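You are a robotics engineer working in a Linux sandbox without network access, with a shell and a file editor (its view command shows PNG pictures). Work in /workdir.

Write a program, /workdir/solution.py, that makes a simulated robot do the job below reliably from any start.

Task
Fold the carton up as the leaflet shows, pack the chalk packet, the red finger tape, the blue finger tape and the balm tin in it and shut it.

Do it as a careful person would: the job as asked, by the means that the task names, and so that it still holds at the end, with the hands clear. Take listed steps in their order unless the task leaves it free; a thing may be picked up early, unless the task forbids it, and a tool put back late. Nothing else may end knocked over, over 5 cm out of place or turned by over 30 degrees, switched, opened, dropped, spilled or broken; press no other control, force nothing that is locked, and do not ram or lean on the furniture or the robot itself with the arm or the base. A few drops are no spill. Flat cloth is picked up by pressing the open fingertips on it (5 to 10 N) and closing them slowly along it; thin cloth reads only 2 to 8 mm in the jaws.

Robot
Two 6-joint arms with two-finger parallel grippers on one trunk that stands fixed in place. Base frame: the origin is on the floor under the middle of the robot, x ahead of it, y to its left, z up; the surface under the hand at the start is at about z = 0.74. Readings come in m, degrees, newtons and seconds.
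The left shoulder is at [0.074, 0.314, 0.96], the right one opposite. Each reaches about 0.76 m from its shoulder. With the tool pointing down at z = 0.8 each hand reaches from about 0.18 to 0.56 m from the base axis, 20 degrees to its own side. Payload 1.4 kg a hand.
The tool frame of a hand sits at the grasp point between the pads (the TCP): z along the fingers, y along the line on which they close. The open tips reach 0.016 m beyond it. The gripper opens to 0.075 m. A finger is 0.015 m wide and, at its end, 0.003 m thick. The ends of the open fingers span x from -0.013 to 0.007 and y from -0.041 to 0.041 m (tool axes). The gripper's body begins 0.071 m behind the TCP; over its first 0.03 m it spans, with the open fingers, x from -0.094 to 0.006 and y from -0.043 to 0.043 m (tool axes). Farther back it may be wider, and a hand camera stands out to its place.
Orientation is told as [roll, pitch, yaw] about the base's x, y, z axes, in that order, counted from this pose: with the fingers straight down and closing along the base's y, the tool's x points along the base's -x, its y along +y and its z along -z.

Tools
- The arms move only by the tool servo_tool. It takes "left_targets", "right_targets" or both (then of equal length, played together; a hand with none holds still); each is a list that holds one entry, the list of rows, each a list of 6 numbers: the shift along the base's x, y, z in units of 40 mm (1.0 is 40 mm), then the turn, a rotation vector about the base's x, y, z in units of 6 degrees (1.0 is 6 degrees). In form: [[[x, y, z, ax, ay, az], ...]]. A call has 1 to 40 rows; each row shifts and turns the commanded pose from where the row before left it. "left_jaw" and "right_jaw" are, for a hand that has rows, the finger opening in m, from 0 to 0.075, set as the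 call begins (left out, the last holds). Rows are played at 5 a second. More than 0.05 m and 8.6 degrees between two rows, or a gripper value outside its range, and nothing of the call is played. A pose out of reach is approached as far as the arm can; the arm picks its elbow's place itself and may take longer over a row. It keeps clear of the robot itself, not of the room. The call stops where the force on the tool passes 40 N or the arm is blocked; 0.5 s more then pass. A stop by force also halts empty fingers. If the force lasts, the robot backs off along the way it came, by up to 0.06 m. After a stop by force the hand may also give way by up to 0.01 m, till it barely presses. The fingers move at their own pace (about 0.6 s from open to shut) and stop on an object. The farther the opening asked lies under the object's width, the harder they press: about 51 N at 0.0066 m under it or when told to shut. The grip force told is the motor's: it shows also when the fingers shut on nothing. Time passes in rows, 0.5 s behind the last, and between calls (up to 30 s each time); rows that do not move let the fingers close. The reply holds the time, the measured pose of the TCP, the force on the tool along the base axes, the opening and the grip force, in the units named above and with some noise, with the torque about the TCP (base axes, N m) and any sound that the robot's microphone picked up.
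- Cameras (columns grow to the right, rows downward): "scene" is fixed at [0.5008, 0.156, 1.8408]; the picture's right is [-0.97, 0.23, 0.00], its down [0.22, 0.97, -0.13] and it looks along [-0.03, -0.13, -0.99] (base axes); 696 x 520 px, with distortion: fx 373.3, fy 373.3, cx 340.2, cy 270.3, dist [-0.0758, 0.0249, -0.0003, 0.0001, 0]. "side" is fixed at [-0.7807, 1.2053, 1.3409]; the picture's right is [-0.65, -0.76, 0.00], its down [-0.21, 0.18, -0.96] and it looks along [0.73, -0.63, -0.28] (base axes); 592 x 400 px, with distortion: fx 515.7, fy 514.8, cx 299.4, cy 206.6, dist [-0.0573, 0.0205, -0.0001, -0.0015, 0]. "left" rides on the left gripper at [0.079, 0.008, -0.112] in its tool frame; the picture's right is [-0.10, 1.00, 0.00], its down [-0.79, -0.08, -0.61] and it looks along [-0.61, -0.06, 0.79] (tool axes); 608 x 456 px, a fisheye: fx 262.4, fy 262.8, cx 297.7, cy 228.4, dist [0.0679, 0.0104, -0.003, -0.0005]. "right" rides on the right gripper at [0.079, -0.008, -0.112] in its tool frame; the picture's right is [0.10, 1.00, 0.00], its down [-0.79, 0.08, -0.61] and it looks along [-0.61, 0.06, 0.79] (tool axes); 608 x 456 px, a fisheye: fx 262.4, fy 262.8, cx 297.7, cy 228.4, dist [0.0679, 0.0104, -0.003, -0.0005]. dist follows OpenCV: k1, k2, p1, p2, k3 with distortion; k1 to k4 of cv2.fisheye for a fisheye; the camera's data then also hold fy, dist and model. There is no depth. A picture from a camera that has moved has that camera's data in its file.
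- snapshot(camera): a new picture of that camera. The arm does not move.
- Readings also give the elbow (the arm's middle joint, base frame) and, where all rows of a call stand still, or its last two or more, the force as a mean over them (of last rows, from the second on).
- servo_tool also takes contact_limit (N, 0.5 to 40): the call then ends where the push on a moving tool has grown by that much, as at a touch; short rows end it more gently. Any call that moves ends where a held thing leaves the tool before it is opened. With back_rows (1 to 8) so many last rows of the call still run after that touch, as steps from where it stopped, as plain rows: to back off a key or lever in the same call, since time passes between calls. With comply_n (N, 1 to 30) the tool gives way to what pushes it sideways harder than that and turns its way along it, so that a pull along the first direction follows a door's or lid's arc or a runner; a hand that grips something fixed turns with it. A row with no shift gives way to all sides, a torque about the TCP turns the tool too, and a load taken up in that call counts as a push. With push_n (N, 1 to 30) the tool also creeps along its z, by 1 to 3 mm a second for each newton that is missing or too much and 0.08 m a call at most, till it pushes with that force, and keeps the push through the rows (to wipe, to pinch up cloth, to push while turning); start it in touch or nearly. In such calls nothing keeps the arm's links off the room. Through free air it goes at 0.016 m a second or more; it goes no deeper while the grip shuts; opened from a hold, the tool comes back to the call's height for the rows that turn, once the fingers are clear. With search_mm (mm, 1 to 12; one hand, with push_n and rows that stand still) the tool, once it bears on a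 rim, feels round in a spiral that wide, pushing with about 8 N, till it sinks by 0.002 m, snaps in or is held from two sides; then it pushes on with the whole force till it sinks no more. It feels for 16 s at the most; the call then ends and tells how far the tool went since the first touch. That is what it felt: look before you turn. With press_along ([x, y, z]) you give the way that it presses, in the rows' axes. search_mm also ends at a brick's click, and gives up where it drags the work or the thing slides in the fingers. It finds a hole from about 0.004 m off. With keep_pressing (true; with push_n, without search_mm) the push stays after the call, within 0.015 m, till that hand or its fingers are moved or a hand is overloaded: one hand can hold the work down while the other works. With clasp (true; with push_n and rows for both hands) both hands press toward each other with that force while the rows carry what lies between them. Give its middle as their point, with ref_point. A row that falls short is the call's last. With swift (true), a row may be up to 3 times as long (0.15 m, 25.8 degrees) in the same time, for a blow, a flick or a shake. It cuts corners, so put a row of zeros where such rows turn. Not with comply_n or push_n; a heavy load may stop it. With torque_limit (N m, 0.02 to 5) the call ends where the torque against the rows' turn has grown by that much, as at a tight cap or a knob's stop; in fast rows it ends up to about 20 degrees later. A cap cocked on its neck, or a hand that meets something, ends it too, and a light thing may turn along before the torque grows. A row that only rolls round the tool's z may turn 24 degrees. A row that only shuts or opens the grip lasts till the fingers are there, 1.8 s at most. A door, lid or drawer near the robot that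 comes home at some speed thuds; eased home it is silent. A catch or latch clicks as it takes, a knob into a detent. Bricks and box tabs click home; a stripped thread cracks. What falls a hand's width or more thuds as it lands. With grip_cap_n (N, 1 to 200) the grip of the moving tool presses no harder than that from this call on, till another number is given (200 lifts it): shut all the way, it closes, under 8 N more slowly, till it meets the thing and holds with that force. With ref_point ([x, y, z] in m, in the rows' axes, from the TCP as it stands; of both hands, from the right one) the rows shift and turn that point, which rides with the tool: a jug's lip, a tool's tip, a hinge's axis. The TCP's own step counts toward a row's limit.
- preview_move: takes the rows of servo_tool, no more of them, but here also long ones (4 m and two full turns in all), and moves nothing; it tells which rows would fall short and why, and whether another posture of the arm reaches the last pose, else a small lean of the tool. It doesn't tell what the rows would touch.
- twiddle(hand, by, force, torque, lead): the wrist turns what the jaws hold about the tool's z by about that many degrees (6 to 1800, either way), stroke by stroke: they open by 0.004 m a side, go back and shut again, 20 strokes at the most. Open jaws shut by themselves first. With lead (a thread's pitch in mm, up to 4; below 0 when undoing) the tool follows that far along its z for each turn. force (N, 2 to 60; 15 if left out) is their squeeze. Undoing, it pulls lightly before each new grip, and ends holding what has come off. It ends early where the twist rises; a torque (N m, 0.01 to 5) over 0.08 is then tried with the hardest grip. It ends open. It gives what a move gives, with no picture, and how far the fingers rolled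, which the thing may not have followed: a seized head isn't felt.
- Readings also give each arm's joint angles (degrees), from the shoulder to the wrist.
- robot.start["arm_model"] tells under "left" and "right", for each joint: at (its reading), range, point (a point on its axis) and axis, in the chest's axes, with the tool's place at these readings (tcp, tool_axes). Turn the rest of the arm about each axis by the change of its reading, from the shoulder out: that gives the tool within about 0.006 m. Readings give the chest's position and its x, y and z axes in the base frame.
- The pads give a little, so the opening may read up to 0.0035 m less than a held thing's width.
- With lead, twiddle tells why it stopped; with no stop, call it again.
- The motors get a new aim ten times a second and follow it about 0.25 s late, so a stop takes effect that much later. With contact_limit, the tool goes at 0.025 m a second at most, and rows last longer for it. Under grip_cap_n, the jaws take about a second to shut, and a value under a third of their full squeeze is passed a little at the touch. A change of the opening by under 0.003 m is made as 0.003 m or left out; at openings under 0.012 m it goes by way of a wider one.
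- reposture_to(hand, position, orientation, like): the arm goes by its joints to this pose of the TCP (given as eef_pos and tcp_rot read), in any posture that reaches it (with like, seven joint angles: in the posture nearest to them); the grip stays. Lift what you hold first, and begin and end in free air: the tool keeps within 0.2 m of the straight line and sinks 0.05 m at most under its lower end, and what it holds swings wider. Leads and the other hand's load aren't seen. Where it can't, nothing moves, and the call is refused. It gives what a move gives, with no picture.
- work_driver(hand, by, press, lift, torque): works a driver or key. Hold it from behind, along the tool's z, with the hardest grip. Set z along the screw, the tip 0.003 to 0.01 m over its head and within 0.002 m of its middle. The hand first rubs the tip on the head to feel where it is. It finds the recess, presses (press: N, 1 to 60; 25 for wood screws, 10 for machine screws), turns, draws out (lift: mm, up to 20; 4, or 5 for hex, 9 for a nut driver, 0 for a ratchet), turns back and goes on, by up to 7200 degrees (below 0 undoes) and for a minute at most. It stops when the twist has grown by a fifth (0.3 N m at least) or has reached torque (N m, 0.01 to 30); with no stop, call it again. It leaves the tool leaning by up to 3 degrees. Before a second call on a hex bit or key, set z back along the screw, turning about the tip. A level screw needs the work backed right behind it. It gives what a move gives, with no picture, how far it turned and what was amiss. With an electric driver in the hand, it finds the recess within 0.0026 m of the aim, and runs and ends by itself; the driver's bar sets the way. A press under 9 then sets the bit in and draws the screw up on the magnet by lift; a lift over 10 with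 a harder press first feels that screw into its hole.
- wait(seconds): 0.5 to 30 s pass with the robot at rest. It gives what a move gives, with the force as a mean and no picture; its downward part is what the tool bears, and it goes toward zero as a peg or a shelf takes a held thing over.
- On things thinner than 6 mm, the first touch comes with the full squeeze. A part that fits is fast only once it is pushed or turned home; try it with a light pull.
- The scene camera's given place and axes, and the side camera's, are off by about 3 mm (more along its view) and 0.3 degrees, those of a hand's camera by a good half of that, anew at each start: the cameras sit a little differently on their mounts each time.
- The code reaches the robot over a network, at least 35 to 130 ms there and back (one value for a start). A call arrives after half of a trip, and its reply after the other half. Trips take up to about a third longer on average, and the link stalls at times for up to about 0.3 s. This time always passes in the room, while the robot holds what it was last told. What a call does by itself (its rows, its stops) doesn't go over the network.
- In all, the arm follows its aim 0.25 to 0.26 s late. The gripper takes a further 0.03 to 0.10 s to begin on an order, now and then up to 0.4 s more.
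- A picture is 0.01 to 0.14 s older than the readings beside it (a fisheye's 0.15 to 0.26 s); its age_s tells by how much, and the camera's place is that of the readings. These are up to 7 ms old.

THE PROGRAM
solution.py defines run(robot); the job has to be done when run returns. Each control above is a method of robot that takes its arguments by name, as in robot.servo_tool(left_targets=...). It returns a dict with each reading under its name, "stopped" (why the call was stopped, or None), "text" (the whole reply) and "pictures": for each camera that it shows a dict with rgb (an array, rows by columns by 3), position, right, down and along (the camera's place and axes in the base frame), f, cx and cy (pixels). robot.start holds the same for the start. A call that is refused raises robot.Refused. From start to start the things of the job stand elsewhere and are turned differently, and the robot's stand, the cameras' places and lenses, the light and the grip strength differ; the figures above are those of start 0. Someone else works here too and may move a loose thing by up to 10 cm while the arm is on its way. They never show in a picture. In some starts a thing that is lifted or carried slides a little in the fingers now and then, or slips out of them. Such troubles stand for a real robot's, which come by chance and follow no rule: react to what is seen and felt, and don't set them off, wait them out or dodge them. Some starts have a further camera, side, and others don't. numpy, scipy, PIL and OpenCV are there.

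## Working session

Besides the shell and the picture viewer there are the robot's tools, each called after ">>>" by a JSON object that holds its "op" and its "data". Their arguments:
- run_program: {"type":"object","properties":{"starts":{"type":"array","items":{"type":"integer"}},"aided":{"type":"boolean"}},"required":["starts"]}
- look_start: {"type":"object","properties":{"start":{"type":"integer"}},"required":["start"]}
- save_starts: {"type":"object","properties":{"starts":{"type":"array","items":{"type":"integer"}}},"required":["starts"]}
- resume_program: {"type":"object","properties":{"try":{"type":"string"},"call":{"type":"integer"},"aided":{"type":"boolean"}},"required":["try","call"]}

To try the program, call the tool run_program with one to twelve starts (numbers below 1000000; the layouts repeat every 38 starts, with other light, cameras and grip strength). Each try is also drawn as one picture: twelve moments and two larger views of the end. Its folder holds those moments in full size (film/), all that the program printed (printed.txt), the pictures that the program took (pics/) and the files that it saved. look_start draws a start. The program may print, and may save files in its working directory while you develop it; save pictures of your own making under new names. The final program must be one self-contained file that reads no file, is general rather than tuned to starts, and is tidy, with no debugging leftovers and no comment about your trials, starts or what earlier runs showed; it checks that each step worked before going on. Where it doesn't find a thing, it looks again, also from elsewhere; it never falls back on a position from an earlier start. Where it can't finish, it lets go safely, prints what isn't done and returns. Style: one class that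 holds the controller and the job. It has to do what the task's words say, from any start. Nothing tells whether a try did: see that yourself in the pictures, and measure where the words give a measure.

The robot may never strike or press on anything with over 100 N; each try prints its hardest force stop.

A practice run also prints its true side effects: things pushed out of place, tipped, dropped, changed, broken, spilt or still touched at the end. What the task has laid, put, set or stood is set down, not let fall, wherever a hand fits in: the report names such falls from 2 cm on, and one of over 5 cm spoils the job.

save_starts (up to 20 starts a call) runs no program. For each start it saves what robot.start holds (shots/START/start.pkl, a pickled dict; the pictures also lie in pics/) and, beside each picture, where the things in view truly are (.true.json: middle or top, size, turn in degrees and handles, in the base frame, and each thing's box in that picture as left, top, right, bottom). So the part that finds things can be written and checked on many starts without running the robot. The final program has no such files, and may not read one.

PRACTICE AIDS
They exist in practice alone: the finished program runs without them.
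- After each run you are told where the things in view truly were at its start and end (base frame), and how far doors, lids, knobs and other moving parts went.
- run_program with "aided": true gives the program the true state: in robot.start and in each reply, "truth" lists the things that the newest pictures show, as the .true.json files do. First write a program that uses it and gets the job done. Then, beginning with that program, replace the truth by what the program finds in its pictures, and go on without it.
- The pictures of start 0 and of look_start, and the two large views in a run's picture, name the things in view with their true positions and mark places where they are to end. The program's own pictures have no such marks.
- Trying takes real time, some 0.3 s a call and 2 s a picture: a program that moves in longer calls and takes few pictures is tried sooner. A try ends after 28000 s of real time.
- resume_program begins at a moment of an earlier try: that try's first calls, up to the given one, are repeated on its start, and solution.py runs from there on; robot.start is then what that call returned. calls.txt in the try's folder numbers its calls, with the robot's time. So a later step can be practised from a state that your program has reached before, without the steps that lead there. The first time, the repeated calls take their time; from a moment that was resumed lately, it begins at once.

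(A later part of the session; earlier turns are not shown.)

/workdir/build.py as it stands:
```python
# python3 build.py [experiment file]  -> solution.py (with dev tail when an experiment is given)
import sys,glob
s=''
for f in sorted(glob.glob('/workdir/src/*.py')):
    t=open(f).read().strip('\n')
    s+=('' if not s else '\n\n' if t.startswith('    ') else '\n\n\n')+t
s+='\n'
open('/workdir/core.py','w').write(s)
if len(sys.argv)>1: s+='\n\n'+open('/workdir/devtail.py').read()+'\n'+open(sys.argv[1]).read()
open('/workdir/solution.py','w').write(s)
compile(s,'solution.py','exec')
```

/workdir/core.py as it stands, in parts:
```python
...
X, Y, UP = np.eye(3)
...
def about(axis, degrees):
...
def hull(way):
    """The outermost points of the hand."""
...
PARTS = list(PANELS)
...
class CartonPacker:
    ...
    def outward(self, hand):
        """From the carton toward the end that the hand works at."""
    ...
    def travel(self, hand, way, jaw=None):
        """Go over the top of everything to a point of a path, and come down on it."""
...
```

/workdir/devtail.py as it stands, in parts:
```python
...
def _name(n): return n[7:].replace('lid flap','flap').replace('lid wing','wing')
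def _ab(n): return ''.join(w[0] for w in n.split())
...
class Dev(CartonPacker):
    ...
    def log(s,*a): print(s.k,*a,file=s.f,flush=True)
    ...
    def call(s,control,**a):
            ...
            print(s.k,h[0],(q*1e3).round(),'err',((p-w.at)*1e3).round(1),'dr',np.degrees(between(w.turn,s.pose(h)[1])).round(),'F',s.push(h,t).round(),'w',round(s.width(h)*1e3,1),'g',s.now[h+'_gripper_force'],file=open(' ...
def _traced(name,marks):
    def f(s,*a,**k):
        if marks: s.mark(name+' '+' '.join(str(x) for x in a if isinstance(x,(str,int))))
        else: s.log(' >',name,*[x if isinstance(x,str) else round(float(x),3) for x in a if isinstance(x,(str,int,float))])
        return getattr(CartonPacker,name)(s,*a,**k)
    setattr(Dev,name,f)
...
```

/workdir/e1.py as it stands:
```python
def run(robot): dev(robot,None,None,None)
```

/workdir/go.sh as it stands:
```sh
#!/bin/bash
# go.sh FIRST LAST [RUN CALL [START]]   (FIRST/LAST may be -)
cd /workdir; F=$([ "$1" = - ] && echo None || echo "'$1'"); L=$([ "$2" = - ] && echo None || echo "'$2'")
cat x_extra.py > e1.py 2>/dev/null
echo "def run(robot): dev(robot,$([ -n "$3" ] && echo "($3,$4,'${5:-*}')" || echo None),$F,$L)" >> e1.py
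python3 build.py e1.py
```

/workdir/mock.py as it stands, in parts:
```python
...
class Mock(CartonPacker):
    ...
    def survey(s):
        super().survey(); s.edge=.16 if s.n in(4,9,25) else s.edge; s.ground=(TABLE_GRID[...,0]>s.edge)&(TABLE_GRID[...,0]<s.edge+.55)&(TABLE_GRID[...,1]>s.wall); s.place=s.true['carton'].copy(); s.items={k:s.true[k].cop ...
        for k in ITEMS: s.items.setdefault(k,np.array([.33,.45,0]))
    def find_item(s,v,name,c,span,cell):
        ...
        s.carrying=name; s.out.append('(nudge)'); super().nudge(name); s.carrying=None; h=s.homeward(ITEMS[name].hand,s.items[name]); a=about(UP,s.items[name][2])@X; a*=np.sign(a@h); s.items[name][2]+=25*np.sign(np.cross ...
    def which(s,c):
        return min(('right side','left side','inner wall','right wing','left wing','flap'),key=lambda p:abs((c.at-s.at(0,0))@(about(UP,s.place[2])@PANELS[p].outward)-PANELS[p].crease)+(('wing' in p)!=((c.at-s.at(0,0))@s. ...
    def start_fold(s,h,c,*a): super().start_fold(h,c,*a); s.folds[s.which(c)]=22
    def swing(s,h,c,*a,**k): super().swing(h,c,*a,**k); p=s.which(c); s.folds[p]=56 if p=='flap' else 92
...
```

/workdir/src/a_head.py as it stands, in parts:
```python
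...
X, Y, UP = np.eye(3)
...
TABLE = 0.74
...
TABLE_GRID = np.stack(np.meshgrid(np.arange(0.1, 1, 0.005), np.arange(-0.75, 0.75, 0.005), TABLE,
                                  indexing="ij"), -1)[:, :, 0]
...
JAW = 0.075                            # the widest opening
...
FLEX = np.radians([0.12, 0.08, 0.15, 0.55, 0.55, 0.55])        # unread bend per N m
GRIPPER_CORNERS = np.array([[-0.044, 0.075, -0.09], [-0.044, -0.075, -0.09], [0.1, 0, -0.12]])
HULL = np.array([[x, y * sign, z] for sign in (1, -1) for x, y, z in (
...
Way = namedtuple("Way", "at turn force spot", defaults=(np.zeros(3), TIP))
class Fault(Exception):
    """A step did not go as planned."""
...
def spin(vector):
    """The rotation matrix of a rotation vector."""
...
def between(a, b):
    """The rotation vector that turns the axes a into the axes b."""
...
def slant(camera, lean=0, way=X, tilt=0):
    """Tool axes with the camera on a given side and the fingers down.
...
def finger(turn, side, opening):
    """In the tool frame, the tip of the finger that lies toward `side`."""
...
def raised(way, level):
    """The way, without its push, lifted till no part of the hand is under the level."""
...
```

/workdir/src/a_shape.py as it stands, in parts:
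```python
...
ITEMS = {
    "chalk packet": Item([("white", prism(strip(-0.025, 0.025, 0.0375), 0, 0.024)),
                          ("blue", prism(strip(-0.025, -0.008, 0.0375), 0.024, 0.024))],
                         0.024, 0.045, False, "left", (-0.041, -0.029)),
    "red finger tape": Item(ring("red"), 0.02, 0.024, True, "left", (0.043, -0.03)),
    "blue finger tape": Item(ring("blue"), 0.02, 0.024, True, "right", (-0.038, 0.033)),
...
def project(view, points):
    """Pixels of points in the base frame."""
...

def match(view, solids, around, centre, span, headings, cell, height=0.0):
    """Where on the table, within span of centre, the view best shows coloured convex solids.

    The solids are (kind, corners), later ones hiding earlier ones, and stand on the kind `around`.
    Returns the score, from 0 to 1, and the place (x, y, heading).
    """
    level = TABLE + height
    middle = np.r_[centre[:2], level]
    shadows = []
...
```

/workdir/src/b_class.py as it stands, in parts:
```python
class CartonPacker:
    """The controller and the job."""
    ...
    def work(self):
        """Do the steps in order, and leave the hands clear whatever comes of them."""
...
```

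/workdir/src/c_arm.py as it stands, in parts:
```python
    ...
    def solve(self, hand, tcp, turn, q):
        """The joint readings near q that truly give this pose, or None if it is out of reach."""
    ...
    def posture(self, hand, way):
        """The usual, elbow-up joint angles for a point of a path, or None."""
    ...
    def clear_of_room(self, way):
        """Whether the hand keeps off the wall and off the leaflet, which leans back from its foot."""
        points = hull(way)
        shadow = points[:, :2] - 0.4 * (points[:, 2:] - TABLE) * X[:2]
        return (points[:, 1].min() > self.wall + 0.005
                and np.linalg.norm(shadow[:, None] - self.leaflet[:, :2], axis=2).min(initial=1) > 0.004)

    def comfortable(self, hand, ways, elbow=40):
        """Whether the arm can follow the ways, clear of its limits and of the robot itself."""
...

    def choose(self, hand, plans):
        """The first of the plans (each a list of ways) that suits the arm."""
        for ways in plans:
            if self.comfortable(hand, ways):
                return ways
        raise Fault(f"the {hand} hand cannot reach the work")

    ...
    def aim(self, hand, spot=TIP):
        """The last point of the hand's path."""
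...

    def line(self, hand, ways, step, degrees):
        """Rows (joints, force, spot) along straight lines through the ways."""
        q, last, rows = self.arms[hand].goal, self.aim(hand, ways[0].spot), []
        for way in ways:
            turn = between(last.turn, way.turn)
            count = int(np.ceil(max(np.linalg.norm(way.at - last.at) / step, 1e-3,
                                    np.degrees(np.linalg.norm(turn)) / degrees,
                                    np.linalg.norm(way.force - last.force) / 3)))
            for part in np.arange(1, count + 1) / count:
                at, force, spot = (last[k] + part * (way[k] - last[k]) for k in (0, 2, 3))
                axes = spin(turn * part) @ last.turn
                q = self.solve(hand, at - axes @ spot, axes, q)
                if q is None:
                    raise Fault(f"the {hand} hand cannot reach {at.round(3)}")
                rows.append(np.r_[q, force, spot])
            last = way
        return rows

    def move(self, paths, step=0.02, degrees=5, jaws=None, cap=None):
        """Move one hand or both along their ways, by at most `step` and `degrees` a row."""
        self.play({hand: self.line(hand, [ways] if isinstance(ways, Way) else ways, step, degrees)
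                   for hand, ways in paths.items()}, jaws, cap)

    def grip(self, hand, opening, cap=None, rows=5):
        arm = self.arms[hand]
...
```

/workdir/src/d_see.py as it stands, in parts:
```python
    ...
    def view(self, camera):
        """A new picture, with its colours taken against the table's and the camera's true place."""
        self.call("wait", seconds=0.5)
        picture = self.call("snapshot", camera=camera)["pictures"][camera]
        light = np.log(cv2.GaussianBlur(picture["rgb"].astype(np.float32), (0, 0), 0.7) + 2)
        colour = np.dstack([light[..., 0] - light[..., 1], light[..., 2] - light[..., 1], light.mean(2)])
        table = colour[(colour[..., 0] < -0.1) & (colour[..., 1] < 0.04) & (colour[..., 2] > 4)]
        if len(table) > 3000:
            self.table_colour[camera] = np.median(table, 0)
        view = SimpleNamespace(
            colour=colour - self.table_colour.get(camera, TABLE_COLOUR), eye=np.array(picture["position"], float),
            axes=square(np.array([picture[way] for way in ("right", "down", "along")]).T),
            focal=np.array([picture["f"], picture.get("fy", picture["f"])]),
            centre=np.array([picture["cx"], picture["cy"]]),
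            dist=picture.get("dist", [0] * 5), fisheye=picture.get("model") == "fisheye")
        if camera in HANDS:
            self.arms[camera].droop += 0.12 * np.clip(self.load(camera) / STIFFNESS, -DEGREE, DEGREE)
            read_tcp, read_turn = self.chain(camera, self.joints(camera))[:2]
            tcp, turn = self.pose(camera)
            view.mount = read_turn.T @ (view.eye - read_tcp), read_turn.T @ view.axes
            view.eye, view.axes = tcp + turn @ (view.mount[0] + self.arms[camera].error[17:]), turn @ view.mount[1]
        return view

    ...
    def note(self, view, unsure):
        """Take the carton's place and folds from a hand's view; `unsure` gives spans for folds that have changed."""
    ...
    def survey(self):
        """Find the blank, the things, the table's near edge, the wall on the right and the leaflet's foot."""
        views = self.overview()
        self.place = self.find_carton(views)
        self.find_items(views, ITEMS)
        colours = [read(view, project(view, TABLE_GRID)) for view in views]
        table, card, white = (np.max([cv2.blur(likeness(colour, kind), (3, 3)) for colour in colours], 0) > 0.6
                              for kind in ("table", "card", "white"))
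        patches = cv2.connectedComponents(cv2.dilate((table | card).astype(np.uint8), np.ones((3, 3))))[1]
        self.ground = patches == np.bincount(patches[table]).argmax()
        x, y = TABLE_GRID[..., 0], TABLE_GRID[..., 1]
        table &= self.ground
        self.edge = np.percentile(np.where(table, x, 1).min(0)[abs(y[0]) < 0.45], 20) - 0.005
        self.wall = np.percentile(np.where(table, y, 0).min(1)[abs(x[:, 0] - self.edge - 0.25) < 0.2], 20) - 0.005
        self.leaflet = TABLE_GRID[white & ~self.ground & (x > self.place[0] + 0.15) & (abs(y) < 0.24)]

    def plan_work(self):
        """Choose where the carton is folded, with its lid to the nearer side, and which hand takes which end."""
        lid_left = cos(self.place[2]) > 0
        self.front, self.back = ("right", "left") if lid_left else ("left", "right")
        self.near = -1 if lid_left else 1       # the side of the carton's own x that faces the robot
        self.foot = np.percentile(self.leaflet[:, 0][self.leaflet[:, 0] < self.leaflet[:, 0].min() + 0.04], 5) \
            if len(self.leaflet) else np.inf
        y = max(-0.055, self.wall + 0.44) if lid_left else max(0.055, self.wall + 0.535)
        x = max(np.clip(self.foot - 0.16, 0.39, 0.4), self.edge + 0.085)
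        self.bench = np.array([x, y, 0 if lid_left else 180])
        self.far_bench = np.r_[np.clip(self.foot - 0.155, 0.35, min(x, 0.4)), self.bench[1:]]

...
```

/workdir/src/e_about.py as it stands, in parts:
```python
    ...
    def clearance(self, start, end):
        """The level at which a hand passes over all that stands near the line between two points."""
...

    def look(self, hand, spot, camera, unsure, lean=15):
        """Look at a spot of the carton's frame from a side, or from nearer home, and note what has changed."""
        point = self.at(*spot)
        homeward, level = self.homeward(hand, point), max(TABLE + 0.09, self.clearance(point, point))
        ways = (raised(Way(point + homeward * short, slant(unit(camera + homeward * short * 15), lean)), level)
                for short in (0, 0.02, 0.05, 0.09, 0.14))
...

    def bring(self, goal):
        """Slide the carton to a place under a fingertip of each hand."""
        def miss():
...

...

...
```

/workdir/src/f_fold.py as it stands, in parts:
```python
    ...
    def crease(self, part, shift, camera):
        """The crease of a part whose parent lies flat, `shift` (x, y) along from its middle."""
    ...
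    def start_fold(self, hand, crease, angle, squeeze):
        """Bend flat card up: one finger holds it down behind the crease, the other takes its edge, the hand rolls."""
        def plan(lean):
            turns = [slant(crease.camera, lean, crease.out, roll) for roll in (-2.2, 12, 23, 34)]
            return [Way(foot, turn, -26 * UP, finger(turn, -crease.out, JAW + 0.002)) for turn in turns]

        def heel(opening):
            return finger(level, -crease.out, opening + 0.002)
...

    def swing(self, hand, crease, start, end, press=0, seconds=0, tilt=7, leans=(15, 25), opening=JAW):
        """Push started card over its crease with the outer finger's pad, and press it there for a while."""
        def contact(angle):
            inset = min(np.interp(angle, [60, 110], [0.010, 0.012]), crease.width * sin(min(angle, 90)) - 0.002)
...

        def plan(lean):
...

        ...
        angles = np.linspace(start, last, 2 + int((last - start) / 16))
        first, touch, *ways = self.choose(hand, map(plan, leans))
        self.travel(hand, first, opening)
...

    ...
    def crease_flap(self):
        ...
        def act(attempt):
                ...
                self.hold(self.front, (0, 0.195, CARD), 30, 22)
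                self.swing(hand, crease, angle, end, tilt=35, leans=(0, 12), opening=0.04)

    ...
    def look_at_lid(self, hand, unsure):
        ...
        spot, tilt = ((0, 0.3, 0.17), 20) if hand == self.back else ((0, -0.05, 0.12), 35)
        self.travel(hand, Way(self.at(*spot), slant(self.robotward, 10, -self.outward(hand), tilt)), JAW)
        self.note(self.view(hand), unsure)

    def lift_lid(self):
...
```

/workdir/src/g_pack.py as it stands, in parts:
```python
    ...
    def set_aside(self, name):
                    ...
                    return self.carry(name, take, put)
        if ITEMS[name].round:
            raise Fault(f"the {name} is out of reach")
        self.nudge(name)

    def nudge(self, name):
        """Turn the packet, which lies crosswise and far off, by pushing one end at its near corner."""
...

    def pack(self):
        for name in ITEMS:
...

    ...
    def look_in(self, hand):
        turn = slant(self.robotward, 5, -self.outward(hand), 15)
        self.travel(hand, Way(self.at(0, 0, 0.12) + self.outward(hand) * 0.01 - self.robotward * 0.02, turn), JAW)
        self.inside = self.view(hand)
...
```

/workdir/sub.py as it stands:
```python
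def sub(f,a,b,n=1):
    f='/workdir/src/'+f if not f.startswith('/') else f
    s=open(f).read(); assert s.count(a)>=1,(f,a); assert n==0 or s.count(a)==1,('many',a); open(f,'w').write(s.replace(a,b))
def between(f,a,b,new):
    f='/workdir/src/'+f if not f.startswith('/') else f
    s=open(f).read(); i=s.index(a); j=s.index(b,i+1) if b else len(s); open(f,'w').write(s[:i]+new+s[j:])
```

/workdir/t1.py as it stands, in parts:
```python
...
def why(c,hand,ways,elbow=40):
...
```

```bash
cd /workdir && cat > e.py <<'E'
from sub import *
between('c_arm.py',"    def line(self","    def move(self",'''    def line(self, hand, ways, step, degrees):
        """Rows (joints, force, spot) along straight lines through the ways; joints bridge what is out of reach."""
        q, last = self.arms[hand].goal, self.aim(hand, ways[0].spot)
        rows, skipped = [np.r_[q, last.force, last.spot]], 0
        for way in ways:
            turn = between(last.turn, way.turn)
            count = int(np.ceil(max(np.linalg.norm(way.at - last.at) / step, 1e-3,
                                    np.degrees(np.linalg.norm(turn)) / degrees,
                                    np.linalg.norm(way.force - last.force) / 3)))
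            for part in np.arange(1, count + 1) / count:
                at, force, spot = (last[k] + part * (way[k] - last[k]) for k in (0, 2, 3))
                axes = spin(turn * part) @ last.turn
                q = self.solve(hand, at - axes @ spot, axes, rows[-1][:6])
                if q is not None and q[2] > STRAIGHT_ELBOW:
                    rows += list(np.linspace(rows[-1], np.r_[q, force, spot], skipped + 2)[1:])
                    skipped = 0
                elif part < 1:
                    skipped += 1
                else:
                    raise Fault(f"the {hand} hand cannot reach {at.round(3)}")
            last = way
        return rows[1:]

''')
sub('a_head.py',"GRIPPER_CORNERS =","STRAIGHT_ELBOW = np.radians(18)                                # the arm shakes when it is straighter\nGRIPPER_CORNERS =")
sub('f_fold.py',"    def swing(self, hand, crease, start, end, press=0, seconds=0, tilt=7, leans=(15, 25), opening=JAW):","    def swing(self, hand, crease, start, end, press=0, seconds=0, tilts=(7, 1, -5), leans=(15, 25), opening=JAW):")
sub('f_fold.py',"        def contact(angle):","        def contact(angle, tilt=0):")
sub('f_fold.py',"""        def plan(lean):
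            turn = slant(crease.camera, lean, -out, tilt)
            spot = finger(turn, out, opening) + 0.002 * X
            return [Way(contact(start) + out * 0.012, turn, spot=spot)] + [
                Way(contact(angle), turn,""","""        def plan(tilt, lean):
            turn = slant(crease.camera, lean, -out, tilt)
            spot = finger(turn, out, opening) + 0.002 * X
            return [Way(contact(start, tilt) + out * 0.012, turn, spot=spot)] + [
                Way(contact(angle, tilt), turn,""")
sub('f_fold.py',"first, touch, *ways = self.choose(hand, map(plan, leans))","first, touch, *ways = self.choose(hand, (plan(tilt, lean) for tilt in tilts for lean in leans))")
sub('f_fold.py',"end, tilt=35, leans","end, tilts=[35], leans")
between('g_pack.py',"        if ITEMS[name].round:\n            raise","    def pack(self",'''        self.draw_near(name)

    def draw_near(self, name):
        """Slide an item that cannot be taken where it lies toward the arm, under a fingertip."""
        item, place = ITEMS[name], self.items[name]
        homeward = self.homeward(item.hand, place)
        top = np.r_[place[:2], TABLE + item.height] + homeward * (0.018 if item.round else 0.012)
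        pull = 2 * homeward - 5 * UP
        start, end = self.choose(item.hand, ([Way(top + homeward * slide, slant(homeward, lean - 120 * slide), pull)
                                              for slide in (0, 0.1)] for lean in (24, 36, 45, 52, 56)), elbow=28)
        self.travel(item.hand, Way(top + 0.005 * UP, start.turn), 0)
        self.move({item.hand: [start._replace(force=-5 * UP), end, end._replace(force=-5 * UP), raised(end, TABLE + 0.06)]},
                  step=0.006)
        self.items[name] = place + np.r_[homeward[:2] * 0.07, 0]

''')
sub('c_arm.py',"def choose(self, hand, plans):","def choose(self, hand, plans, elbow=40):")
sub('c_arm.py',"if self.comfortable(hand, ways):","if self.comfortable(hand, ways, elbow):")
sub('d_see.py',"""        self.leaflet = TABLE_GRID[white & ~self.ground & (x > self.place[0] + 0.15) & (abs(y) < 0.24)]
""","""        paper = white & ~self.ground & (x > self.edge + 0.3) & (abs(y) < 0.33)
        self.leaflet = TABLE_GRID[largest(cv2.morphologyEx(paper.astype(np.uint8), cv2.MORPH_CLOSE, np.ones((5, 5))))]
""")
sub('d_see.py',"""        patches = cv2.connectedComponents(cv2.dilate((table | card).astype(np.uint8), np.ones((3, 3))))[1]
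        self.ground = patches == np.bincount(patches[table]).argmax()
""","""        self.ground = largest(cv2.dilate((table | card).astype(np.uint8), np.ones((3, 3))), table)
""")
sub('a_shape.py',"def match(view",'''def largest(mask, counted=True):
    """The connected patch of a mask that holds most of the counted cells."""
    patches = cv2.connectedComponents(mask)[1]
    return patches == 1 + np.bincount(patches[(mask > 0) & counted], minlength=2)[1:].argmax()


def match(view''')
sub('/workdir/devtail.py'," nudge "," draw_near ")
between('/workdir/mock.py',"    def nudge(","    def which(","    def draw_near(s,name): s.carrying=name; s.out.append('(draw)'); super().draw_near(name); s.carrying=None\n")
E
python3 e.py; python3 build.py; cat > t2.py <<'E'
from t1 import *
ims=[]
for n in 4,9,25,6,17,35,19,20:
    c=Mock(n); CartonPacker.survey(c); c.plan_work()
    v=c.view('scene'); px=project(v,TABLE_GRID).astype(np.float32); im=cv2.remap(np.ascontiguousarray(c.robot.start['pictures']['scene']['rgb'][...,::-1]),px,None,cv2.INTER_LINEAR)
    m=np.zeros(im.shape[:2],np.uint8); ij=np.round((c.leaflet[:,:2]-[.1,-.75])/.005).astype(int); m[ij[:,0],ij[:,1]]=1
    cv2.drawContours(im,cv2.findContours(m,cv2.RETR_EXTERNAL,cv2.CHAIN_APPROX_NONE)[0],-1,(0,0,255)); cv2.putText(im,f'{n} e{c.edge:.2f} f{c.foot:.2f}',(3,12),0,.4,(0,255,255)); ims.append(im)
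cv2.imwrite('m1.png',np.vstack([np.hstack(ims[:4]),np.hstack(ims[4:])]))
c=Mock(20); c.survey(); c.plan_work(); c.place=c.far_bench; print(c.place,c.wall)
c.choose=lambda h,plans,elbow=40: print([why(c,h,w) for w in plans])
try: CartonPacker.swing(c,'right',c.crease('right side',(0,-.023),c.outward('right')),22,150,12,15)
except TypeError: pass
E
python3 t2.py
```

```text
[ 0.4   -0.015  0.   ] -0.45499999999999974
['0noIK', '0el37', 'ok', 'ok', 'ok', 'ok']
```

View /workdir/m1.png

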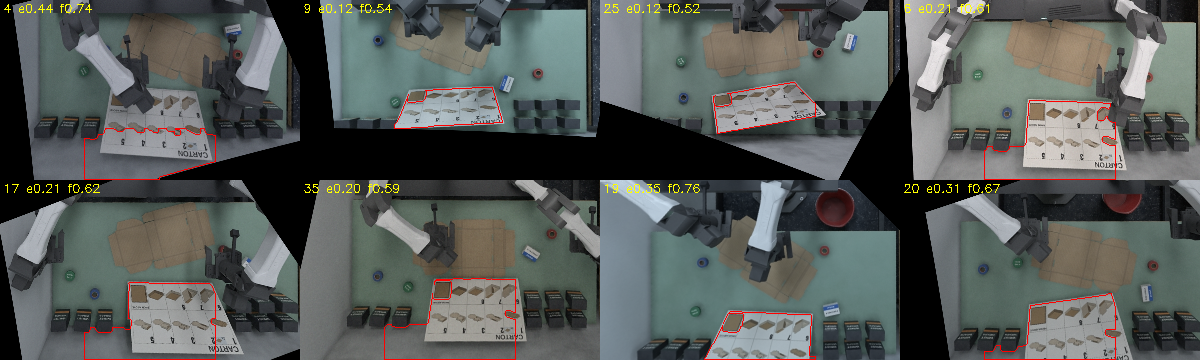

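```bash
cd /workdir && python3 - <<'E'
from sub import *
sub('/workdir/mock.py',"        for k in ITEMS: s.items.setdefault","        if s.n==4: s.leaflet=TABLE_GRID[(TABLE_GRID[...,0]>.54)&(TABLE_GRID[...,0]<.75)&(abs(TABLE_GRID[...,1])<.22)]\n        for k in ITEMS: s.items.setdefault")
E
export OMP_NUM_THREADS=1 OPENBLAS_NUM_THREADS=1; time python3 mock.py | grep -v "^Trying" | sed -E 's/make_room://g; s/the //g; s/FAULT //g; s/\((cha|red|blu|bal) (5|8|17|20|26|35)\) ?//g' | grep -vE "^[0-9]+: [0-9]+s $" | cut -c1-260
```

```text
4: 271s fold_sides:right hand cannot reach work ['start_fold', 'start_fold', 'choose'] GAVE UP right side does not stay up
5: 1184s (blu 48) 
9: 1168s fold_sides:room l [0.51 0.08 0.77] 
10: 596s fold_ears:left hand cannot reach work ['start_ear', 'start_ear', 'choose'] GAVE UP left front ear does not stay in
11: 1202s (blu 44) 
15: 1197s (cha 44) 
16: 1138s (cha 44) 
19: 1306s (draw) (draw) pack:right hand cannot reach [0.452 0.045 0.86 ] ['look_in', 'travel', 'move'] (bal 48) 
20: 1164s get_bearings:chest l [0.23 0.48 1.02] 
25: 1102s fold_ears:room l [0.5  0.19 0.83] 
31: 1198s (blu 44) 
32: 1156s (cha 48) (bal 44) 
37: 1231s (cha 44) 
real	4m2.560s
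user	7m50.032s
sys	0m1.056s
```

```bash
cd /workdir && cat > e.py <<'E'
from sub import *
between('e_about.py',"    def look(self","    def bring(",'''    def peer(self, hand, way, unsure):
        """Look at the carton from a pose, or from nearer home if that is out of reach, and note what has changed."""
        homeward, level = self.homeward(hand, way.at), hull(way)[:, 2].min()
        ways = (raised(Way(way.at + homeward * short, about(np.cross(UP, homeward), 300 * short) @ way.turn), level)
                for short in (0, 0.015, 0.03, 0.06, 0.1, -0.02))
        self.travel(hand, self.choose(hand, ([way] for way in ways))[0], JAW)
        view = self.view(hand)
        self.note(view, unsure)
        return view

    def look(self, hand, spot, camera, unsure, lean=15):
        """Look at a spot of the carton's frame from a side."""
        point = self.at(*spot)
        self.peer(hand, raised(Way(point, slant(camera, lean)), max(TABLE + 0.09, self.clearance(point, point))), unsure)

''')
between('g_pack.py',"        self.travel(hand, Way(self.at(0, 0, 0.12)",None,"""        self.inside = self.peer(hand, Way(self.at(0, 0, 0.12) + self.outward(hand) * 0.01 - self.robotward * 0.02, turn), {})
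""")
sub('f_fold.py',"""        self.travel(hand, Way(self.at(*spot), slant(self.robotward, 10, -self.outward(hand), tilt)), JAW)
        self.note(self.view(hand), unsure)
""","""        self.peer(hand, Way(self.at(*spot), slant(self.robotward, 10, -self.outward(hand), tilt)), unsure)
""")
sub('c_arm.py',"shadow = points[:, :2] - 0.4 * (points[:, 2:] - TABLE) * X[:2]","shadow = points[:, :2] - (points[:, 2:] - TABLE) * X[:2]")
sub('d_see.py',"np.clip(self.foot - 0.155, 0.35,","np.clip(self.foot - 0.165, 0.35,")
E
python3 e.py; python3 build.py; export OMP_NUM_THREADS=1 OPENBLAS_NUM_THREADS=1; time python3 mock.py 4 9 10 11 19 20 25 34 36 37| grep -v "^Trying" | sed -E 's/make_room://g; s/the //g; s/FAULT //g; s/\((cha|red|blu|bal) (5|8|17|20|26|35)\) ?//g' | grep -vE "^[0-9]+: [0-9]+s $" | cut -c1-260
```

```text
10: 595s fold_ears:left hand cannot reach work ['start_ear', 'start_ear', 'choose'] GAVE UP left front ear does not stay in
11: 1204s (blu 44) 
19: 1306s (draw) (draw) pack:right hand cannot reach [0.452 0.045 0.86 ] ['look_in', 'peer', 'travel'] (bal 48) 
20: 1164s get_bearings:chest l [0.23 0.48 1.02] 
37: 1232s (cha 44) 
real	0m57.039s
user	1m49.143s
sys	0m0.306s
```

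```bash
cd /workdir && cat > t2.py <<'E'
from t1 import *
class M(Mock):
    def choose(s,h,plans,elbow=40):
        plans=list(plans)
        try: return super().choose(h,plans,elbow)
        except Fault: print(s.stage,s.place,s.foot,[why(s,h,w,elbow)+('' if all(s.clear_of_room(x) for x in w) else 'R') for w in plans]); raise SystemExit
    def line(s,h,ways,*a):
        try: return super().line(h,ways,*a)
        except Fault: print(np.degrees(s.arms[h].goal),s.aim(h).at,[(w.at,w.turn[:,2],why(s,h,[w]),np.degrees(s.posture(h,w))) for w in ways],[f.name for f in traceback.extract_stack()][-6:]); raise SystemExit
for n in sys.argv[1:]:
    try: M(int(n)).work()
    except SystemExit: pass
E
python3 t2.py 10 19
```

```text
fold_ears [  0.386   0.055 179.975] 0.5000000000000003 ['okR', 'okR', 'okR', 'okR', 'okR', 'okR', 'okR', 'okR', 'okR']
[ 50.608  68.785  29.944  75.063  84.935 -39.088] [0.393 0.088 0.817] [(array([0.452, 0.045, 0.86 ]), array([ 0.084,  0.259, -0.962]), 'ok', array([35.343, 59.184, 40.905, 67.113, 80.658, 35.764]))] ['look', 'look_in', 'peer', 'travel', 'move', 'line']
```

```bash
cd /workdir && cat > e.py <<'E'
from sub import *
sub('c_arm.py',"""                q = self.solve(hand, at - axes @ spot, axes, rows[-1][:6])
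""","""                q = (self.posture(hand, Way(at, axes, spot=spot)) if skipped
                     else self.solve(hand, at - axes @ spot, axes, rows[-1][:6]))
""")
sub('d_see.py',"(x > self.edge + 0.3)","(x > self.edge + 0.33)")
E
python3 e.py; python3 build.py; python3 t2.py 19
cat > x_extra.py <<'E'
E
./go.sh - -
```

```text
(no output)
```

```bash
cd /workdir && python3 - <<'E'
from sub import *
sub('/workdir/devtail.py',"def _traced(name,marks):","""        import sys; f=sys._getframe(1); names=[]
        while f: names.append(f.f_code.co_name); f=f.f_back
        if s.truth and set(names)&set(PEEK) and 'travel' not in names and 'rise' not in names:
            s.call('snapshot',camera=s.front); seen={_name(t['name']) for t in s.truth if 'now' in t}
            s.log('      ~',*[f"{_ab(p)}={s.ang[p]:.0f}" for p in PARTS if p in seen and p in PEEK[(set(names)&set(PEEK)).pop()]],f'tilt{s.ttilt}' if s.ttilt>1 else '')
PEEK={'roll_front':['front wall','wall top','inner wall','left side','right side','left front ear','right front ear'],'close_lid':['back wall','lid','flap','left wing','right wing']}
def _traced(name,marks):""")
E
./go.sh - -
```

```text
(no output)
```

>>> {"op": "run_program", "data": {"starts": [38,42,57,50,43], "aided": true}}

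```text
start 38: the program ran to its end; ended at 748 s after 650 calls; force stops 0; side effects: none; picture: runs/079_start38/film.png
truly, at the start (base frame, m): carton middle [0.447, 0.143, 0.741], turned -174.0 degrees; chalk packet middle [0.545, 0.516, 0.752], turned -51.0 degrees; carton inside top [0.447, 0.142, 0.743], turned -174.0 degrees; finger tape middle [0.627, 0.326, 0.75], turned 27.0 degrees; finger tape middle [0.407, -0.302, 0.75], turned -177.0 degrees; balm tin middle [0.553, -0.268, 0.75], turned -18.0 degrees; carton right lid wing middle [0.357, -0.077, 0.741], turned to 0.0 degrees (shut 90.0, open 0.0); carton right back ear middle [0.337, 0.026, 0.741], turned to 0.0 degrees (shut 90.0, open 0.0); carton lid middle [0.467, -0.063, 0.741], turned to 0.0 degrees (shut 90.0, open 0.0); carton lid flap middle [0.477, -0.159, 0.741], turned to 0.0 degrees (shut 90.0, open 0.0); carton back wall middle [0.458, 0.038, 0.741], turned to -0.0 degrees (shut 90.0, open 0.0); carton right side middle [0.327, 0.132, 0.741], turned to 0.0 degrees (shut 90.0, open 0.0); carton left lid wing middle [0.578, -0.055, 0.741], turned to 0.0 degrees (shut 90.0, open 0.0); carton left back ear middle [0.578, 0.05, 0.741], turned to 0.0 degrees (shut 90.0, open 0.0); carton inner wall middle [0.432, 0.304, 0.741], turned to 0.0 degrees (shut 90.0, open 0.0); carton right front ear middle [0.316, 0.239, 0.741], turned to -0.0 degrees (shut 90.0, open 0.0)
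truly, at the end (base frame, m): carton middle [0.389, 0.072, 0.742], turned -179.0 degrees; chalk packet middle [0.545, 0.516, 0.752], turned -51.0 degrees; carton inside top [0.389, 0.07, 0.743], turned -179.0 degrees; finger tape middle [0.627, 0.326, 0.75], turned 27.0 degrees; finger tape middle [0.332, -0.337, 0.75], turned 176.0 degrees; balm tin middle [0.559, -0.353, 0.75], turned -27.0 degrees; carton inner wall middle [0.387, 0.233, 0.742], turned to -0.0 degrees (shut 90.0, open 0.0); carton lid flap middle [0.392, -0.232, 0.742], turned to 0.1 degrees (shut 90.0, open 0.0); carton right front ear middle [0.266, 0.178, 0.742], turned to -0.0 degrees (shut 90.0, open 0.0); carton wall top middle [0.387, 0.206, 0.742], turned to -0.0 degrees (shut 90.0, open 0.0); carton right lid wing middle [0.28, -0.14, 0.742], turned to 0.1 degrees (shut 90.0, open 0.0); carton front wall middle [0.387, 0.178, 0.742], turned to 0.0 degrees (shut 90.0, open 0.0); carton lid middle [0.391, -0.136, 0.741], turned to -0.0 degrees (shut 90.0, open 0.0); carton left front ear middle [0.493, 0.179, 0.766], turned to -17.7 degrees (shut 90.0, open 0.0); carton right side middle [0.267, 0.07, 0.742], turned to 0.0 degrees (shut 90.0, open 0.0); carton left lid wing middle [0.502, -0.138, 0.742], turned to 0.0 degrees (shut 90.0, open 0.0)
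truly, parts that move: carton right lid wing turns from 90 (shut) to 0 (open) degrees: 0 at the start, 0 to 0.1 on the way, 0.1 at the end; carton right back ear turns from 90 (shut) to 0 (open) degrees: 0 at the start, 0 to 0.1 on the way, 0.1 at the end; carton lid turns from 90 (shut) to 0 (open) degrees: 0 at the start, 0 to 0 on the way, -0 at the end; carton lid flap turns from 90 (shut) to 0 (open) degrees: 0 at the start, 0 to 0.1 on the way, 0.1 at the end; carton back wall turns from 90 (shut) to 0 (open) degrees: -0 at the start, -0 to 0.1 on the way, 0 at the end; carton right side turns from 90 (shut) to 0 (open) degrees: 0 at the start, 0 to 0 on the way, 0 at the end; carton left lid wing turns from 90 (shut) to 0 (open) degrees: 0 at the start, 0 to 0.1 on the way, 0 at the end; carton left back ear turns from 90 (shut) to 0 (open) degrees: 0 at the start, -31.7 to 0 on the way, -15.8 at the end
Trying again: the left hand cannot reach the work
Trying again: the left hand cannot reach the work
Trying again: the left hand cannot reach the work
Trying again: the left hand cannot reach the work
Trying again: the left hand cannot reach the work
Trying again: the left hand cannot reach the work
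Trying again: the left hand cannot reach the work
Trying again: the left hand cannot reach the work
Trying again: the left hand cannot reach the work
Gave up, as the right side does not stay up. Not done: folding the sides up; folding the ears in; folding the front wall up and rolling it in; creasing the lid's wings and flap; folding the back wall up; packing; shutting the lid

start 42: the program ran to its end; ended at 862 s after 804 calls; force stops 0; side effects: none; picture: runs/079_start42/film.png
truly, at the start (base frame, m): carton middle [0.32, 0.057, 0.741], turned -21.0 degrees; chalk packet middle [0.251, 0.404, 0.752], turned 102.0 degrees; carton inside top [0.321, 0.059, 0.743], turned -21.0 degrees; finger tape middle [0.37, 0.428, 0.75], turned -145.0 degrees; finger tape middle [0.35, -0.219, 0.75], turned 111.0 degrees; balm tin middle [0.452, -0.323, 0.75], turned 29.0 degrees; carton front wall middle [0.281, -0.041, 0.741], turned to -0.0 degrees (shut 90.0, open 0.0); carton wall top middle [0.271, -0.067, 0.741], turned to -0.0 degrees (shut 90.0, open 0.0); carton lid middle [0.396, 0.25, 0.741], turned to 0.0 degrees (shut 90.0, open 0.0); carton inner wall middle [0.261, -0.093, 0.741], turned to 0.0 degrees (shut 90.0, open 0.0); carton back wall middle [0.359, 0.156, 0.741], turned to -0.0 degrees (shut 90.0, open 0.0); carton left lid wing middle [0.294, 0.294, 0.741], turned to 0.0 degrees (shut 90.0, open 0.0); carton left front ear middle [0.168, 0.002, 0.741], turned to -0.0 degrees (shut 90.0, open 0.0); carton lid flap middle [0.431, 0.34, 0.741], turned to 0.0 degrees (shut 90.0, open 0.0); carton right front ear middle [0.394, -0.087, 0.741], turned to -0.0 degrees (shut 90.0, open 0.0); carton right lid wing middle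 [0.5, 0.213, 0.741], turned to 0.0 degrees (shut 90.0, open 0.0)
truly, at the end (base frame, m): carton middle [0.384, -0.059, 0.742], turned -2.0 degrees; chalk packet middle [0.39, 0.593, 0.752], turned 42.0 degrees; carton inside top [0.384, -0.057, 0.743], turned -2.0 degrees; finger tape middle [0.37, 0.428, 0.75], turned -145.0 degrees; finger tape middle [0.35, -0.411, 0.75], turned 77.0 degrees; balm tin middle [0.452, -0.323, 0.75], turned 29.0 degrees; carton lid flap middle [0.397, 0.245, 0.742], turned to 0.0 degrees (shut 90.0, open 0.0); carton inner wall middle [0.378, -0.22, 0.742], turned to -0.0 degrees (shut 90.0, open 0.0); carton wall top middle [0.379, -0.193, 0.742], turned to -0.0 degrees (shut 90.0, open 0.0); carton left front ear middle [0.259, -0.161, 0.742], turned to 0.1 degrees (shut 90.0, open 0.0); carton left lid wing middle [0.283, 0.156, 0.742], turned to 0.1 degrees (shut 90.0, open 0.0); carton front wall middle [0.38, -0.165, 0.742], turned to 0.0 degrees (shut 90.0, open 0.0); carton lid middle [0.393, 0.148, 0.741], turned to 0.0 degrees (shut 90.0, open 0.0); carton right front ear middle [0.486, -0.17, 0.766], turned to -17.0 degrees (shut 90.0, open 0.0); carton left back ear middle [0.268, 0.052, 0.742], turned to 0.3 degrees (shut 90.0, open 0.0); carton left side middle [0.263, -0.054, 0.742], turned to 0.1 degrees (shut 90.0, open 0.0)
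truly, parts that move: carton front wall turns from 90 (shut) to 0 (open) degrees: -0 at the start, -0 to 0.2 on the way, 0 at the end; carton wall top turns from 90 (shut) to 0 (open) degrees: -0 at the start, -0 to -0 on the way, -0 at the end; carton lid turns from 90 (shut) to 0 (open) degrees: 0 at the start, 0 to 0 on the way, 0 at the end; carton inner wall turns from 90 (shut) to 0 (open) degrees: 0 at the start, 0 to 0 on the way, -0 at the end; carton back wall turns from 90 (shut) to 0 (open) degrees: -0 at the start, -0 to 0.2 on the way, -0 at the end; carton left lid wing turns from 90 (shut) to 0 (open) degrees: 0 at the start, 0 to 0.1 on the way, 0.1 at the end; carton left front ear turns from 90 (shut) to 0 (open) degrees: -0 at the start, -0 to 0.1 on the way, 0.1 at the end; carton lid flap turns from 90 (shut) to 0 (open) degrees: 0 at the start, 0 to 0 on the way, 0 at the end
Trying again: the right hand cannot reach the work
Trying again: the right hand cannot reach the work
Trying again: the right hand cannot reach the work
Trying again: the right hand cannot reach the work
Trying again: the right hand cannot reach the work
Trying again: the right hand cannot reach the work
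Trying again: the right hand cannot reach the work
Trying again: the right hand cannot reach the work
Trying again: the right hand cannot reach the work
Gave up, as the left side does not stay up. Not done: folding the sides up; folding the ears in; folding the front wall up and rolling it in; creasing the lid's wings and flap; folding the back wall up; packing; shutting the lid

start 57: the program ran to its end; ended at 302 s after 314 calls; force stops 0; side effects: none; picture: runs/079_start57/film.png
truly, at the start (base frame, m): carton middle [0.522, 0.134, 0.741], turned 148.0 degrees; chalk packet middle [0.736, 0.405, 0.752], turned -78.0 degrees; carton inside top [0.521, 0.133, 0.743], turned 148.0 degrees; finger tape middle [0.445, 0.372, 0.75], turned -85.0 degrees; finger tape middle [0.502, -0.229, 0.75], turned -83.0 degrees; balm tin middle [0.742, -0.264, 0.75], turned 109.0 degrees; carton right lid wing middle [0.316, 0.016, 0.741], turned to 0.0 degrees (shut 90.0, open 0.0); carton right side middle [0.42, 0.199, 0.741], turned to 0.0 degrees (shut 90.0, open 0.0); carton right back ear middle [0.363, 0.109, 0.741], turned to 0.0 degrees (shut 90.0, open 0.0); carton lid flap middle [0.36, -0.123, 0.741], turned to 0.0 degrees (shut 90.0, open 0.0); carton lid middle [0.411, -0.041, 0.741], turned to -0.0 degrees (shut 90.0, open 0.0); carton right front ear middle [0.477, 0.29, 0.741], turned to -0.0 degrees (shut 90.0, open 0.0); carton back wall middle [0.465, 0.044, 0.741], turned to -0.0 degrees (shut 90.0, open 0.0); carton front wall middle [0.579, 0.224, 0.741], turned to -0.0 degrees (shut 90.0, open 0.0); carton left lid wing middle [0.504, -0.103, 0.741], turned to 0.0 degrees (shut 90.0, open 0.0); carton wall top middle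 [0.594, 0.248, 0.741], turned to -0.0 degrees (shut 90.0, open 0.0)
truly, at the end (base frame, m): carton middle [0.522, 0.134, 0.741], turned 148.0 degrees; chalk packet middle [0.736, 0.405, 0.752], turned -78.0 degrees; carton inside top [0.521, 0.133, 0.743], turned 148.0 degrees; finger tape middle [0.445, 0.445, 0.75], turned -76.0 degrees; finger tape middle [0.503, -0.348, 0.75], turned -100.0 degrees; balm tin middle [0.742, -0.264, 0.75], turned 109.0 degrees; carton right side middle [0.42, 0.199, 0.741], turned to 0.0 degrees (shut 90.0, open 0.0); carton right front ear middle [0.477, 0.29, 0.741], turned to -0.0 degrees (shut 90.0, open 0.0); carton lid flap middle [0.36, -0.123, 0.741], turned to 0.0 degrees (shut 90.0, open 0.0); carton right back ear middle [0.363, 0.109, 0.741], turned to 0.0 degrees (shut 90.0, open 0.0); carton front wall middle [0.579, 0.224, 0.741], turned to -0.0 degrees (shut 90.0, open 0.0); carton left lid wing middle [0.504, -0.103, 0.741], turned to 0.0 degrees (shut 90.0, open 0.0); carton wall top middle [0.594, 0.248, 0.741], turned to -0.0 degrees (shut 90.0, open 0.0); carton right lid wing middle [0.316, 0.016, 0.741], turned to 0.0 degrees (shut 90.0, open 0.0); carton lid middle [0.411, -0.041, 0.741], turned to -0.0 degrees (shut 90.0, open 0.0); carton inner wall middle [0.608, 0.271, 0.741], turned to -0.0 degrees (shut 90.0, open 0.0)
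truly, parts that move: carton right lid wing turns from 90 (shut) to 0 (open) degrees: 0 at the start, 0 to 0 on the way, 0 at the end; carton right side turns from 90 (shut) to 0 (open) degrees: 0 at the start, 0 to 0 on the way, 0 at the end; carton right back ear turns from 90 (shut) to 0 (open) degrees: 0 at the start, 0 to 0 on the way, 0 at the end; carton lid flap turns from 90 (shut) to 0 (open) degrees: 0 at the start, 0 to 0 on the way, 0 at the end; carton lid turns from 90 (shut) to 0 (open) degrees: -0 at the start, -0 to -0 on the way, -0 at the end; carton right front ear turns from 90 (shut) to 0 (open) degrees: -0 at the start, -0 to -0 on the way, -0 at the end; carton back wall turns from 90 (shut) to 0 (open) degrees: -0 at the start, -0 to -0 on the way, -0 at the end; carton front wall turns from 90 (shut) to 0 (open) degrees: -0 at the start, -0 to -0 on the way, -0 at the end
Trying again: the left hand cannot reach the work
Trying again: the left hand cannot reach the work
Trying again: the left hand cannot reach the work
Trying again: the left hand cannot reach the work
Trying again: the left hand cannot reach the work
Trying again: the left hand cannot reach the work
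Trying again: the left hand cannot reach the work
Trying again: the left hand cannot reach the work
Gave up, as the carton does not slide into place. Not done: making room; folding the sides up; folding the ears in; folding the front wall up and rolling it in; creasing the lid's wings and flap; folding the back wall up; packing; shutting the lid

start 50: the program ran to its end; ended at 559 s after 540 calls; force stops 0; side effects: none; picture: runs/079_start50/film.png
truly, at the start (base frame, m): carton middle [0.467, -0.074, 0.741], turned -180.0 degrees; chalk packet middle [0.639, 0.327, 0.752], turned 112.0 degrees; carton inside top [0.467, -0.076, 0.743], turned -180.0 degrees; finger tape middle [0.451, 0.277, 0.75], turned -55.0 degrees; finger tape middle [0.547, -0.457, 0.75], turned -54.0 degrees; balm tin middle [0.687, -0.338, 0.75], turned -24.0 degrees; carton right front ear middle [0.346, 0.033, 0.741], turned to -0.0 degrees (shut 90.0, open 0.0); carton inner wall middle [0.467, 0.087, 0.741], turned to -0.0 degrees (shut 90.0, open 0.0); carton wall top middle [0.467, 0.06, 0.741], turned to -0.0 degrees (shut 90.0, open 0.0); carton front wall middle [0.467, 0.032, 0.741], turned to -0.0 degrees (shut 90.0, open 0.0); carton right side middle [0.346, -0.074, 0.741], turned to 0.0 degrees (shut 90.0, open 0.0); carton right lid wing middle [0.356, -0.285, 0.741], turned to 0.0 degrees (shut 90.0, open 0.0); carton left front ear middle [0.588, 0.033, 0.741], turned to -0.0 degrees (shut 90.0, open 0.0); carton right back ear middle [0.346, -0.18, 0.741], turned to 0.0 degrees (shut 90.0, open 0.0); carton lid flap middle [0.467, -0.378, 0.741], turned to 0.0 degrees (shut 90.0, open 0.0); carton back wall middle [0.467, -0.18,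 0.741], turned to -0.0 degrees (shut 90.0, open 0.0)
truly, at the end (base frame, m): carton middle [0.406, 0.047, 0.742], turned 179.0 degrees; chalk packet middle [0.639, 0.327, 0.752], turned 112.0 degrees; carton inside top [0.405, 0.046, 0.743], turned 179.0 degrees; finger tape middle [0.381, 0.311, 0.75], turned -49.0 degrees; finger tape middle [0.547, -0.457, 0.75], turned -54.0 degrees; balm tin middle [0.687, -0.338, 0.75], turned -24.0 degrees; carton lid flap middle [0.399, -0.256, 0.742], turned to 0.1 degrees (shut 90.0, open 0.0); carton inner wall middle [0.409, 0.209, 0.742], turned to 0.0 degrees (shut 90.0, open 0.0); carton right front ear middle [0.287, 0.157, 0.742], turned to 0.0 degrees (shut 90.0, open 0.0); carton right lid wing middle [0.29, -0.161, 0.742], turned to 0.1 degrees (shut 90.0, open 0.0); carton wall top middle [0.408, 0.182, 0.742], turned to 0.0 degrees (shut 90.0, open 0.0); carton lid middle [0.401, -0.16, 0.741], turned to 0.0 degrees (shut 90.0, open 0.0); carton front wall middle [0.408, 0.154, 0.742], turned to 0.0 degrees (shut 90.0, open 0.0); carton right back ear middle [0.282, -0.056, 0.742], turned to 0.0 degrees (shut 90.0, open 0.0); carton right side middle [0.284, 0.05, 0.742], turned to 0.0 degrees (shut 90.0, open 0.0); carton left lid wing middle [0.512, -0.165, 0.742], turned to 0.1 degrees (shut 90.0, open 0.0)
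truly, parts that move: carton right front ear turns from 90 (shut) to 0 (open) degrees: -0 at the start, -0 to -0 on the way, 0 at the end; carton inner wall turns from 90 (shut) to 0 (open) degrees: -0 at the start, -0 to -0 on the way, 0 at the end; carton wall top turns from 90 (shut) to 0 (open) degrees: -0 at the start, -0 to -0 on the way, 0 at the end; carton front wall turns from 90 (shut) to 0 (open) degrees: -0 at the start, -0 to -0 on the way, 0 at the end; carton right side turns from 90 (shut) to 0 (open) degrees: 0 at the start, 0 to 0 on the way, 0 at the end; carton right lid wing turns from 90 (shut) to 0 (open) degrees: 0 at the start, 0 to 0.1 on the way, 0.1 at the end; carton left front ear turns from 90 (shut) to 0 (open) degrees: -0 at the start, -0 to -0 on the way, 0 at the end; carton right back ear turns from 90 (shut) to 0 (open) degrees: 0 at the start, 0 to 0 on the way, 0 at the end
Trying again: the left hand cannot reach the work
Trying again: the left hand cannot reach the work
Trying again: the left hand cannot reach the work
Trying again: the left hand cannot reach the work
Trying again: the left hand cannot reach the work
Trying again: the left hand cannot reach the work
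Trying again: the left hand cannot reach the work
Trying again: the left hand cannot reach the work
Trying again: the left hand cannot reach the work
Gave up, as the left side does not stay up. Not done: folding the sides up; folding the ears in; folding the front wall up and rolling it in; creasing the lid's wings and flap; folding the back wall up; packing; shutting the lid

start 43: the program ran to its end; ended at 810 s after 699 calls; force stops 0; side effects: none; picture: runs/079_start43/film.png
truly, at the start (base frame, m): carton middle [0.452, 0.094, 0.741], turned 153.0 degrees; chalk packet middle [0.544, 0.345, 0.752], turned 175.0 degrees; carton inside top [0.451, 0.093, 0.743], turned 153.0 degrees; finger tape middle [0.403, 0.393, 0.75], turned 125.0 degrees; finger tape middle [0.755, -0.293, 0.75], turned -107.0 degrees; balm tin middle [0.596, -0.27, 0.75], turned 83.0 degrees; carton right side middle [0.343, 0.148, 0.741], turned to 0.0 degrees (shut 90.0, open 0.0); carton right front ear middle [0.391, 0.244, 0.741], turned to -0.0 degrees (shut 90.0, open 0.0); carton right back ear middle [0.296, 0.054, 0.741], turned to 0.0 degrees (shut 90.0, open 0.0); carton front wall middle [0.499, 0.189, 0.741], turned to -0.0 degrees (shut 90.0, open 0.0); carton wall top middle [0.512, 0.214, 0.741], turned to -0.0 degrees (shut 90.0, open 0.0); carton back wall middle [0.404, -0.001, 0.741], turned to -0.0 degrees (shut 90.0, open 0.0); carton inner wall middle [0.524, 0.239, 0.741], turned to -0.0 degrees (shut 90.0, open 0.0); carton right lid wing middle [0.258, -0.044, 0.741], turned to 0.0 degrees (shut 90.0, open 0.0); carton left side middle [0.56, 0.04, 0.741], turned to 0.0 degrees (shut 90.0, open 0.0); carton left front ear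 middle [0.608, 0.136, 0.741], turned to -0.0 degrees (shut 90.0, open 0.0)
truly, at the end (base frame, m): carton middle [0.399, 0.059, 0.742], turned -179.0 degrees; chalk packet middle [0.544, 0.345, 0.752], turned 175.0 degrees; carton inside top [0.399, 0.057, 0.743], turned -179.0 degrees; finger tape middle [0.403, 0.393, 0.75], turned 125.0 degrees; finger tape middle [0.755, -0.293, 0.75], turned -107.0 degrees; balm tin middle [0.513, -0.34, 0.75], turned 75.0 degrees; carton lid flap middle [0.402, -0.245, 0.742], turned to 0.0 degrees (shut 90.0, open 0.0); carton inner wall middle [0.397, 0.22, 0.742], turned to -0.0 degrees (shut 90.0, open 0.0); carton right front ear middle [0.277, 0.165, 0.742], turned to 0.0 degrees (shut 90.0, open 0.0); carton wall top middle [0.398, 0.193, 0.742], turned to -0.0 degrees (shut 90.0, open 0.0); carton right lid wing middle [0.29, -0.153, 0.742], turned to 0.1 degrees (shut 90.0, open 0.0); carton front wall middle [0.398, 0.165, 0.742], turned to 0.0 degrees (shut 90.0, open 0.0); carton lid middle [0.401, -0.149, 0.741], turned to 0.0 degrees (shut 90.0, open 0.0); carton left front ear middle [0.504, 0.165, 0.766], turned to -18.8 degrees (shut 90.0, open 0.0); carton right side middle [0.278, 0.057, 0.742], turned to 0.0 degrees (shut 90.0, open 0.0); carton right back ear middle [0.279, -0.048, 0.742], turned to 0.0 degrees (shut 90.0, open 0.0)
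truly, parts that move: carton right side turns from 90 (shut) to 0 (open) degrees: 0 at the start, 0 to 0 on the way, 0 at the end; carton right front ear turns from 90 (shut) to 0 (open) degrees: -0 at the start, -0 to -0 on the way, 0 at the end; carton right back ear turns from 90 (shut) to 0 (open) degrees: 0 at the start, 0 to 0 on the way, 0 at the end; carton front wall turns from 90 (shut) to 0 (open) degrees: -0 at the start, -0 to 0.1 on the way, 0 at the end; carton wall top turns from 90 (shut) to 0 (open) degrees: -0 at the start, -0 to -0 on the way, -0 at the end; carton back wall turns from 90 (shut) to 0 (open) degrees: -0 at the start, -0 to -0 on the way, -0 at the end; carton inner wall turns from 90 (shut) to 0 (open) degrees: -0 at the start, -0 to -0 on the way, -0 at the end; carton right lid wing turns from 90 (shut) to 0 (open) degrees: 0 at the start, 0 to 0.1 on the way, 0.1 at the end
Trying again: stopped in row 9 (left hand): the arm was blocked (hand on something outside); the commanded pose is now the measured one
Trying again: the left hand cannot reach the work
Trying again: the left hand cannot reach the work
Trying again: the left hand cannot reach the work
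Trying again: the left hand cannot reach the work
Trying again: the left hand cannot reach the work
Trying again: the left hand cannot reach the work
Trying again: the left hand cannot reach the work
Trying again: the left hand cannot reach the work
Trying again: the left hand cannot reach the work
Gave up, as the right side does not stay up. Not done: folding the sides up; folding the ears in; folding the front wall up and rolling it in; creasing the lid's wings and flap; folding the back wall up; packing; shutting the lid
```

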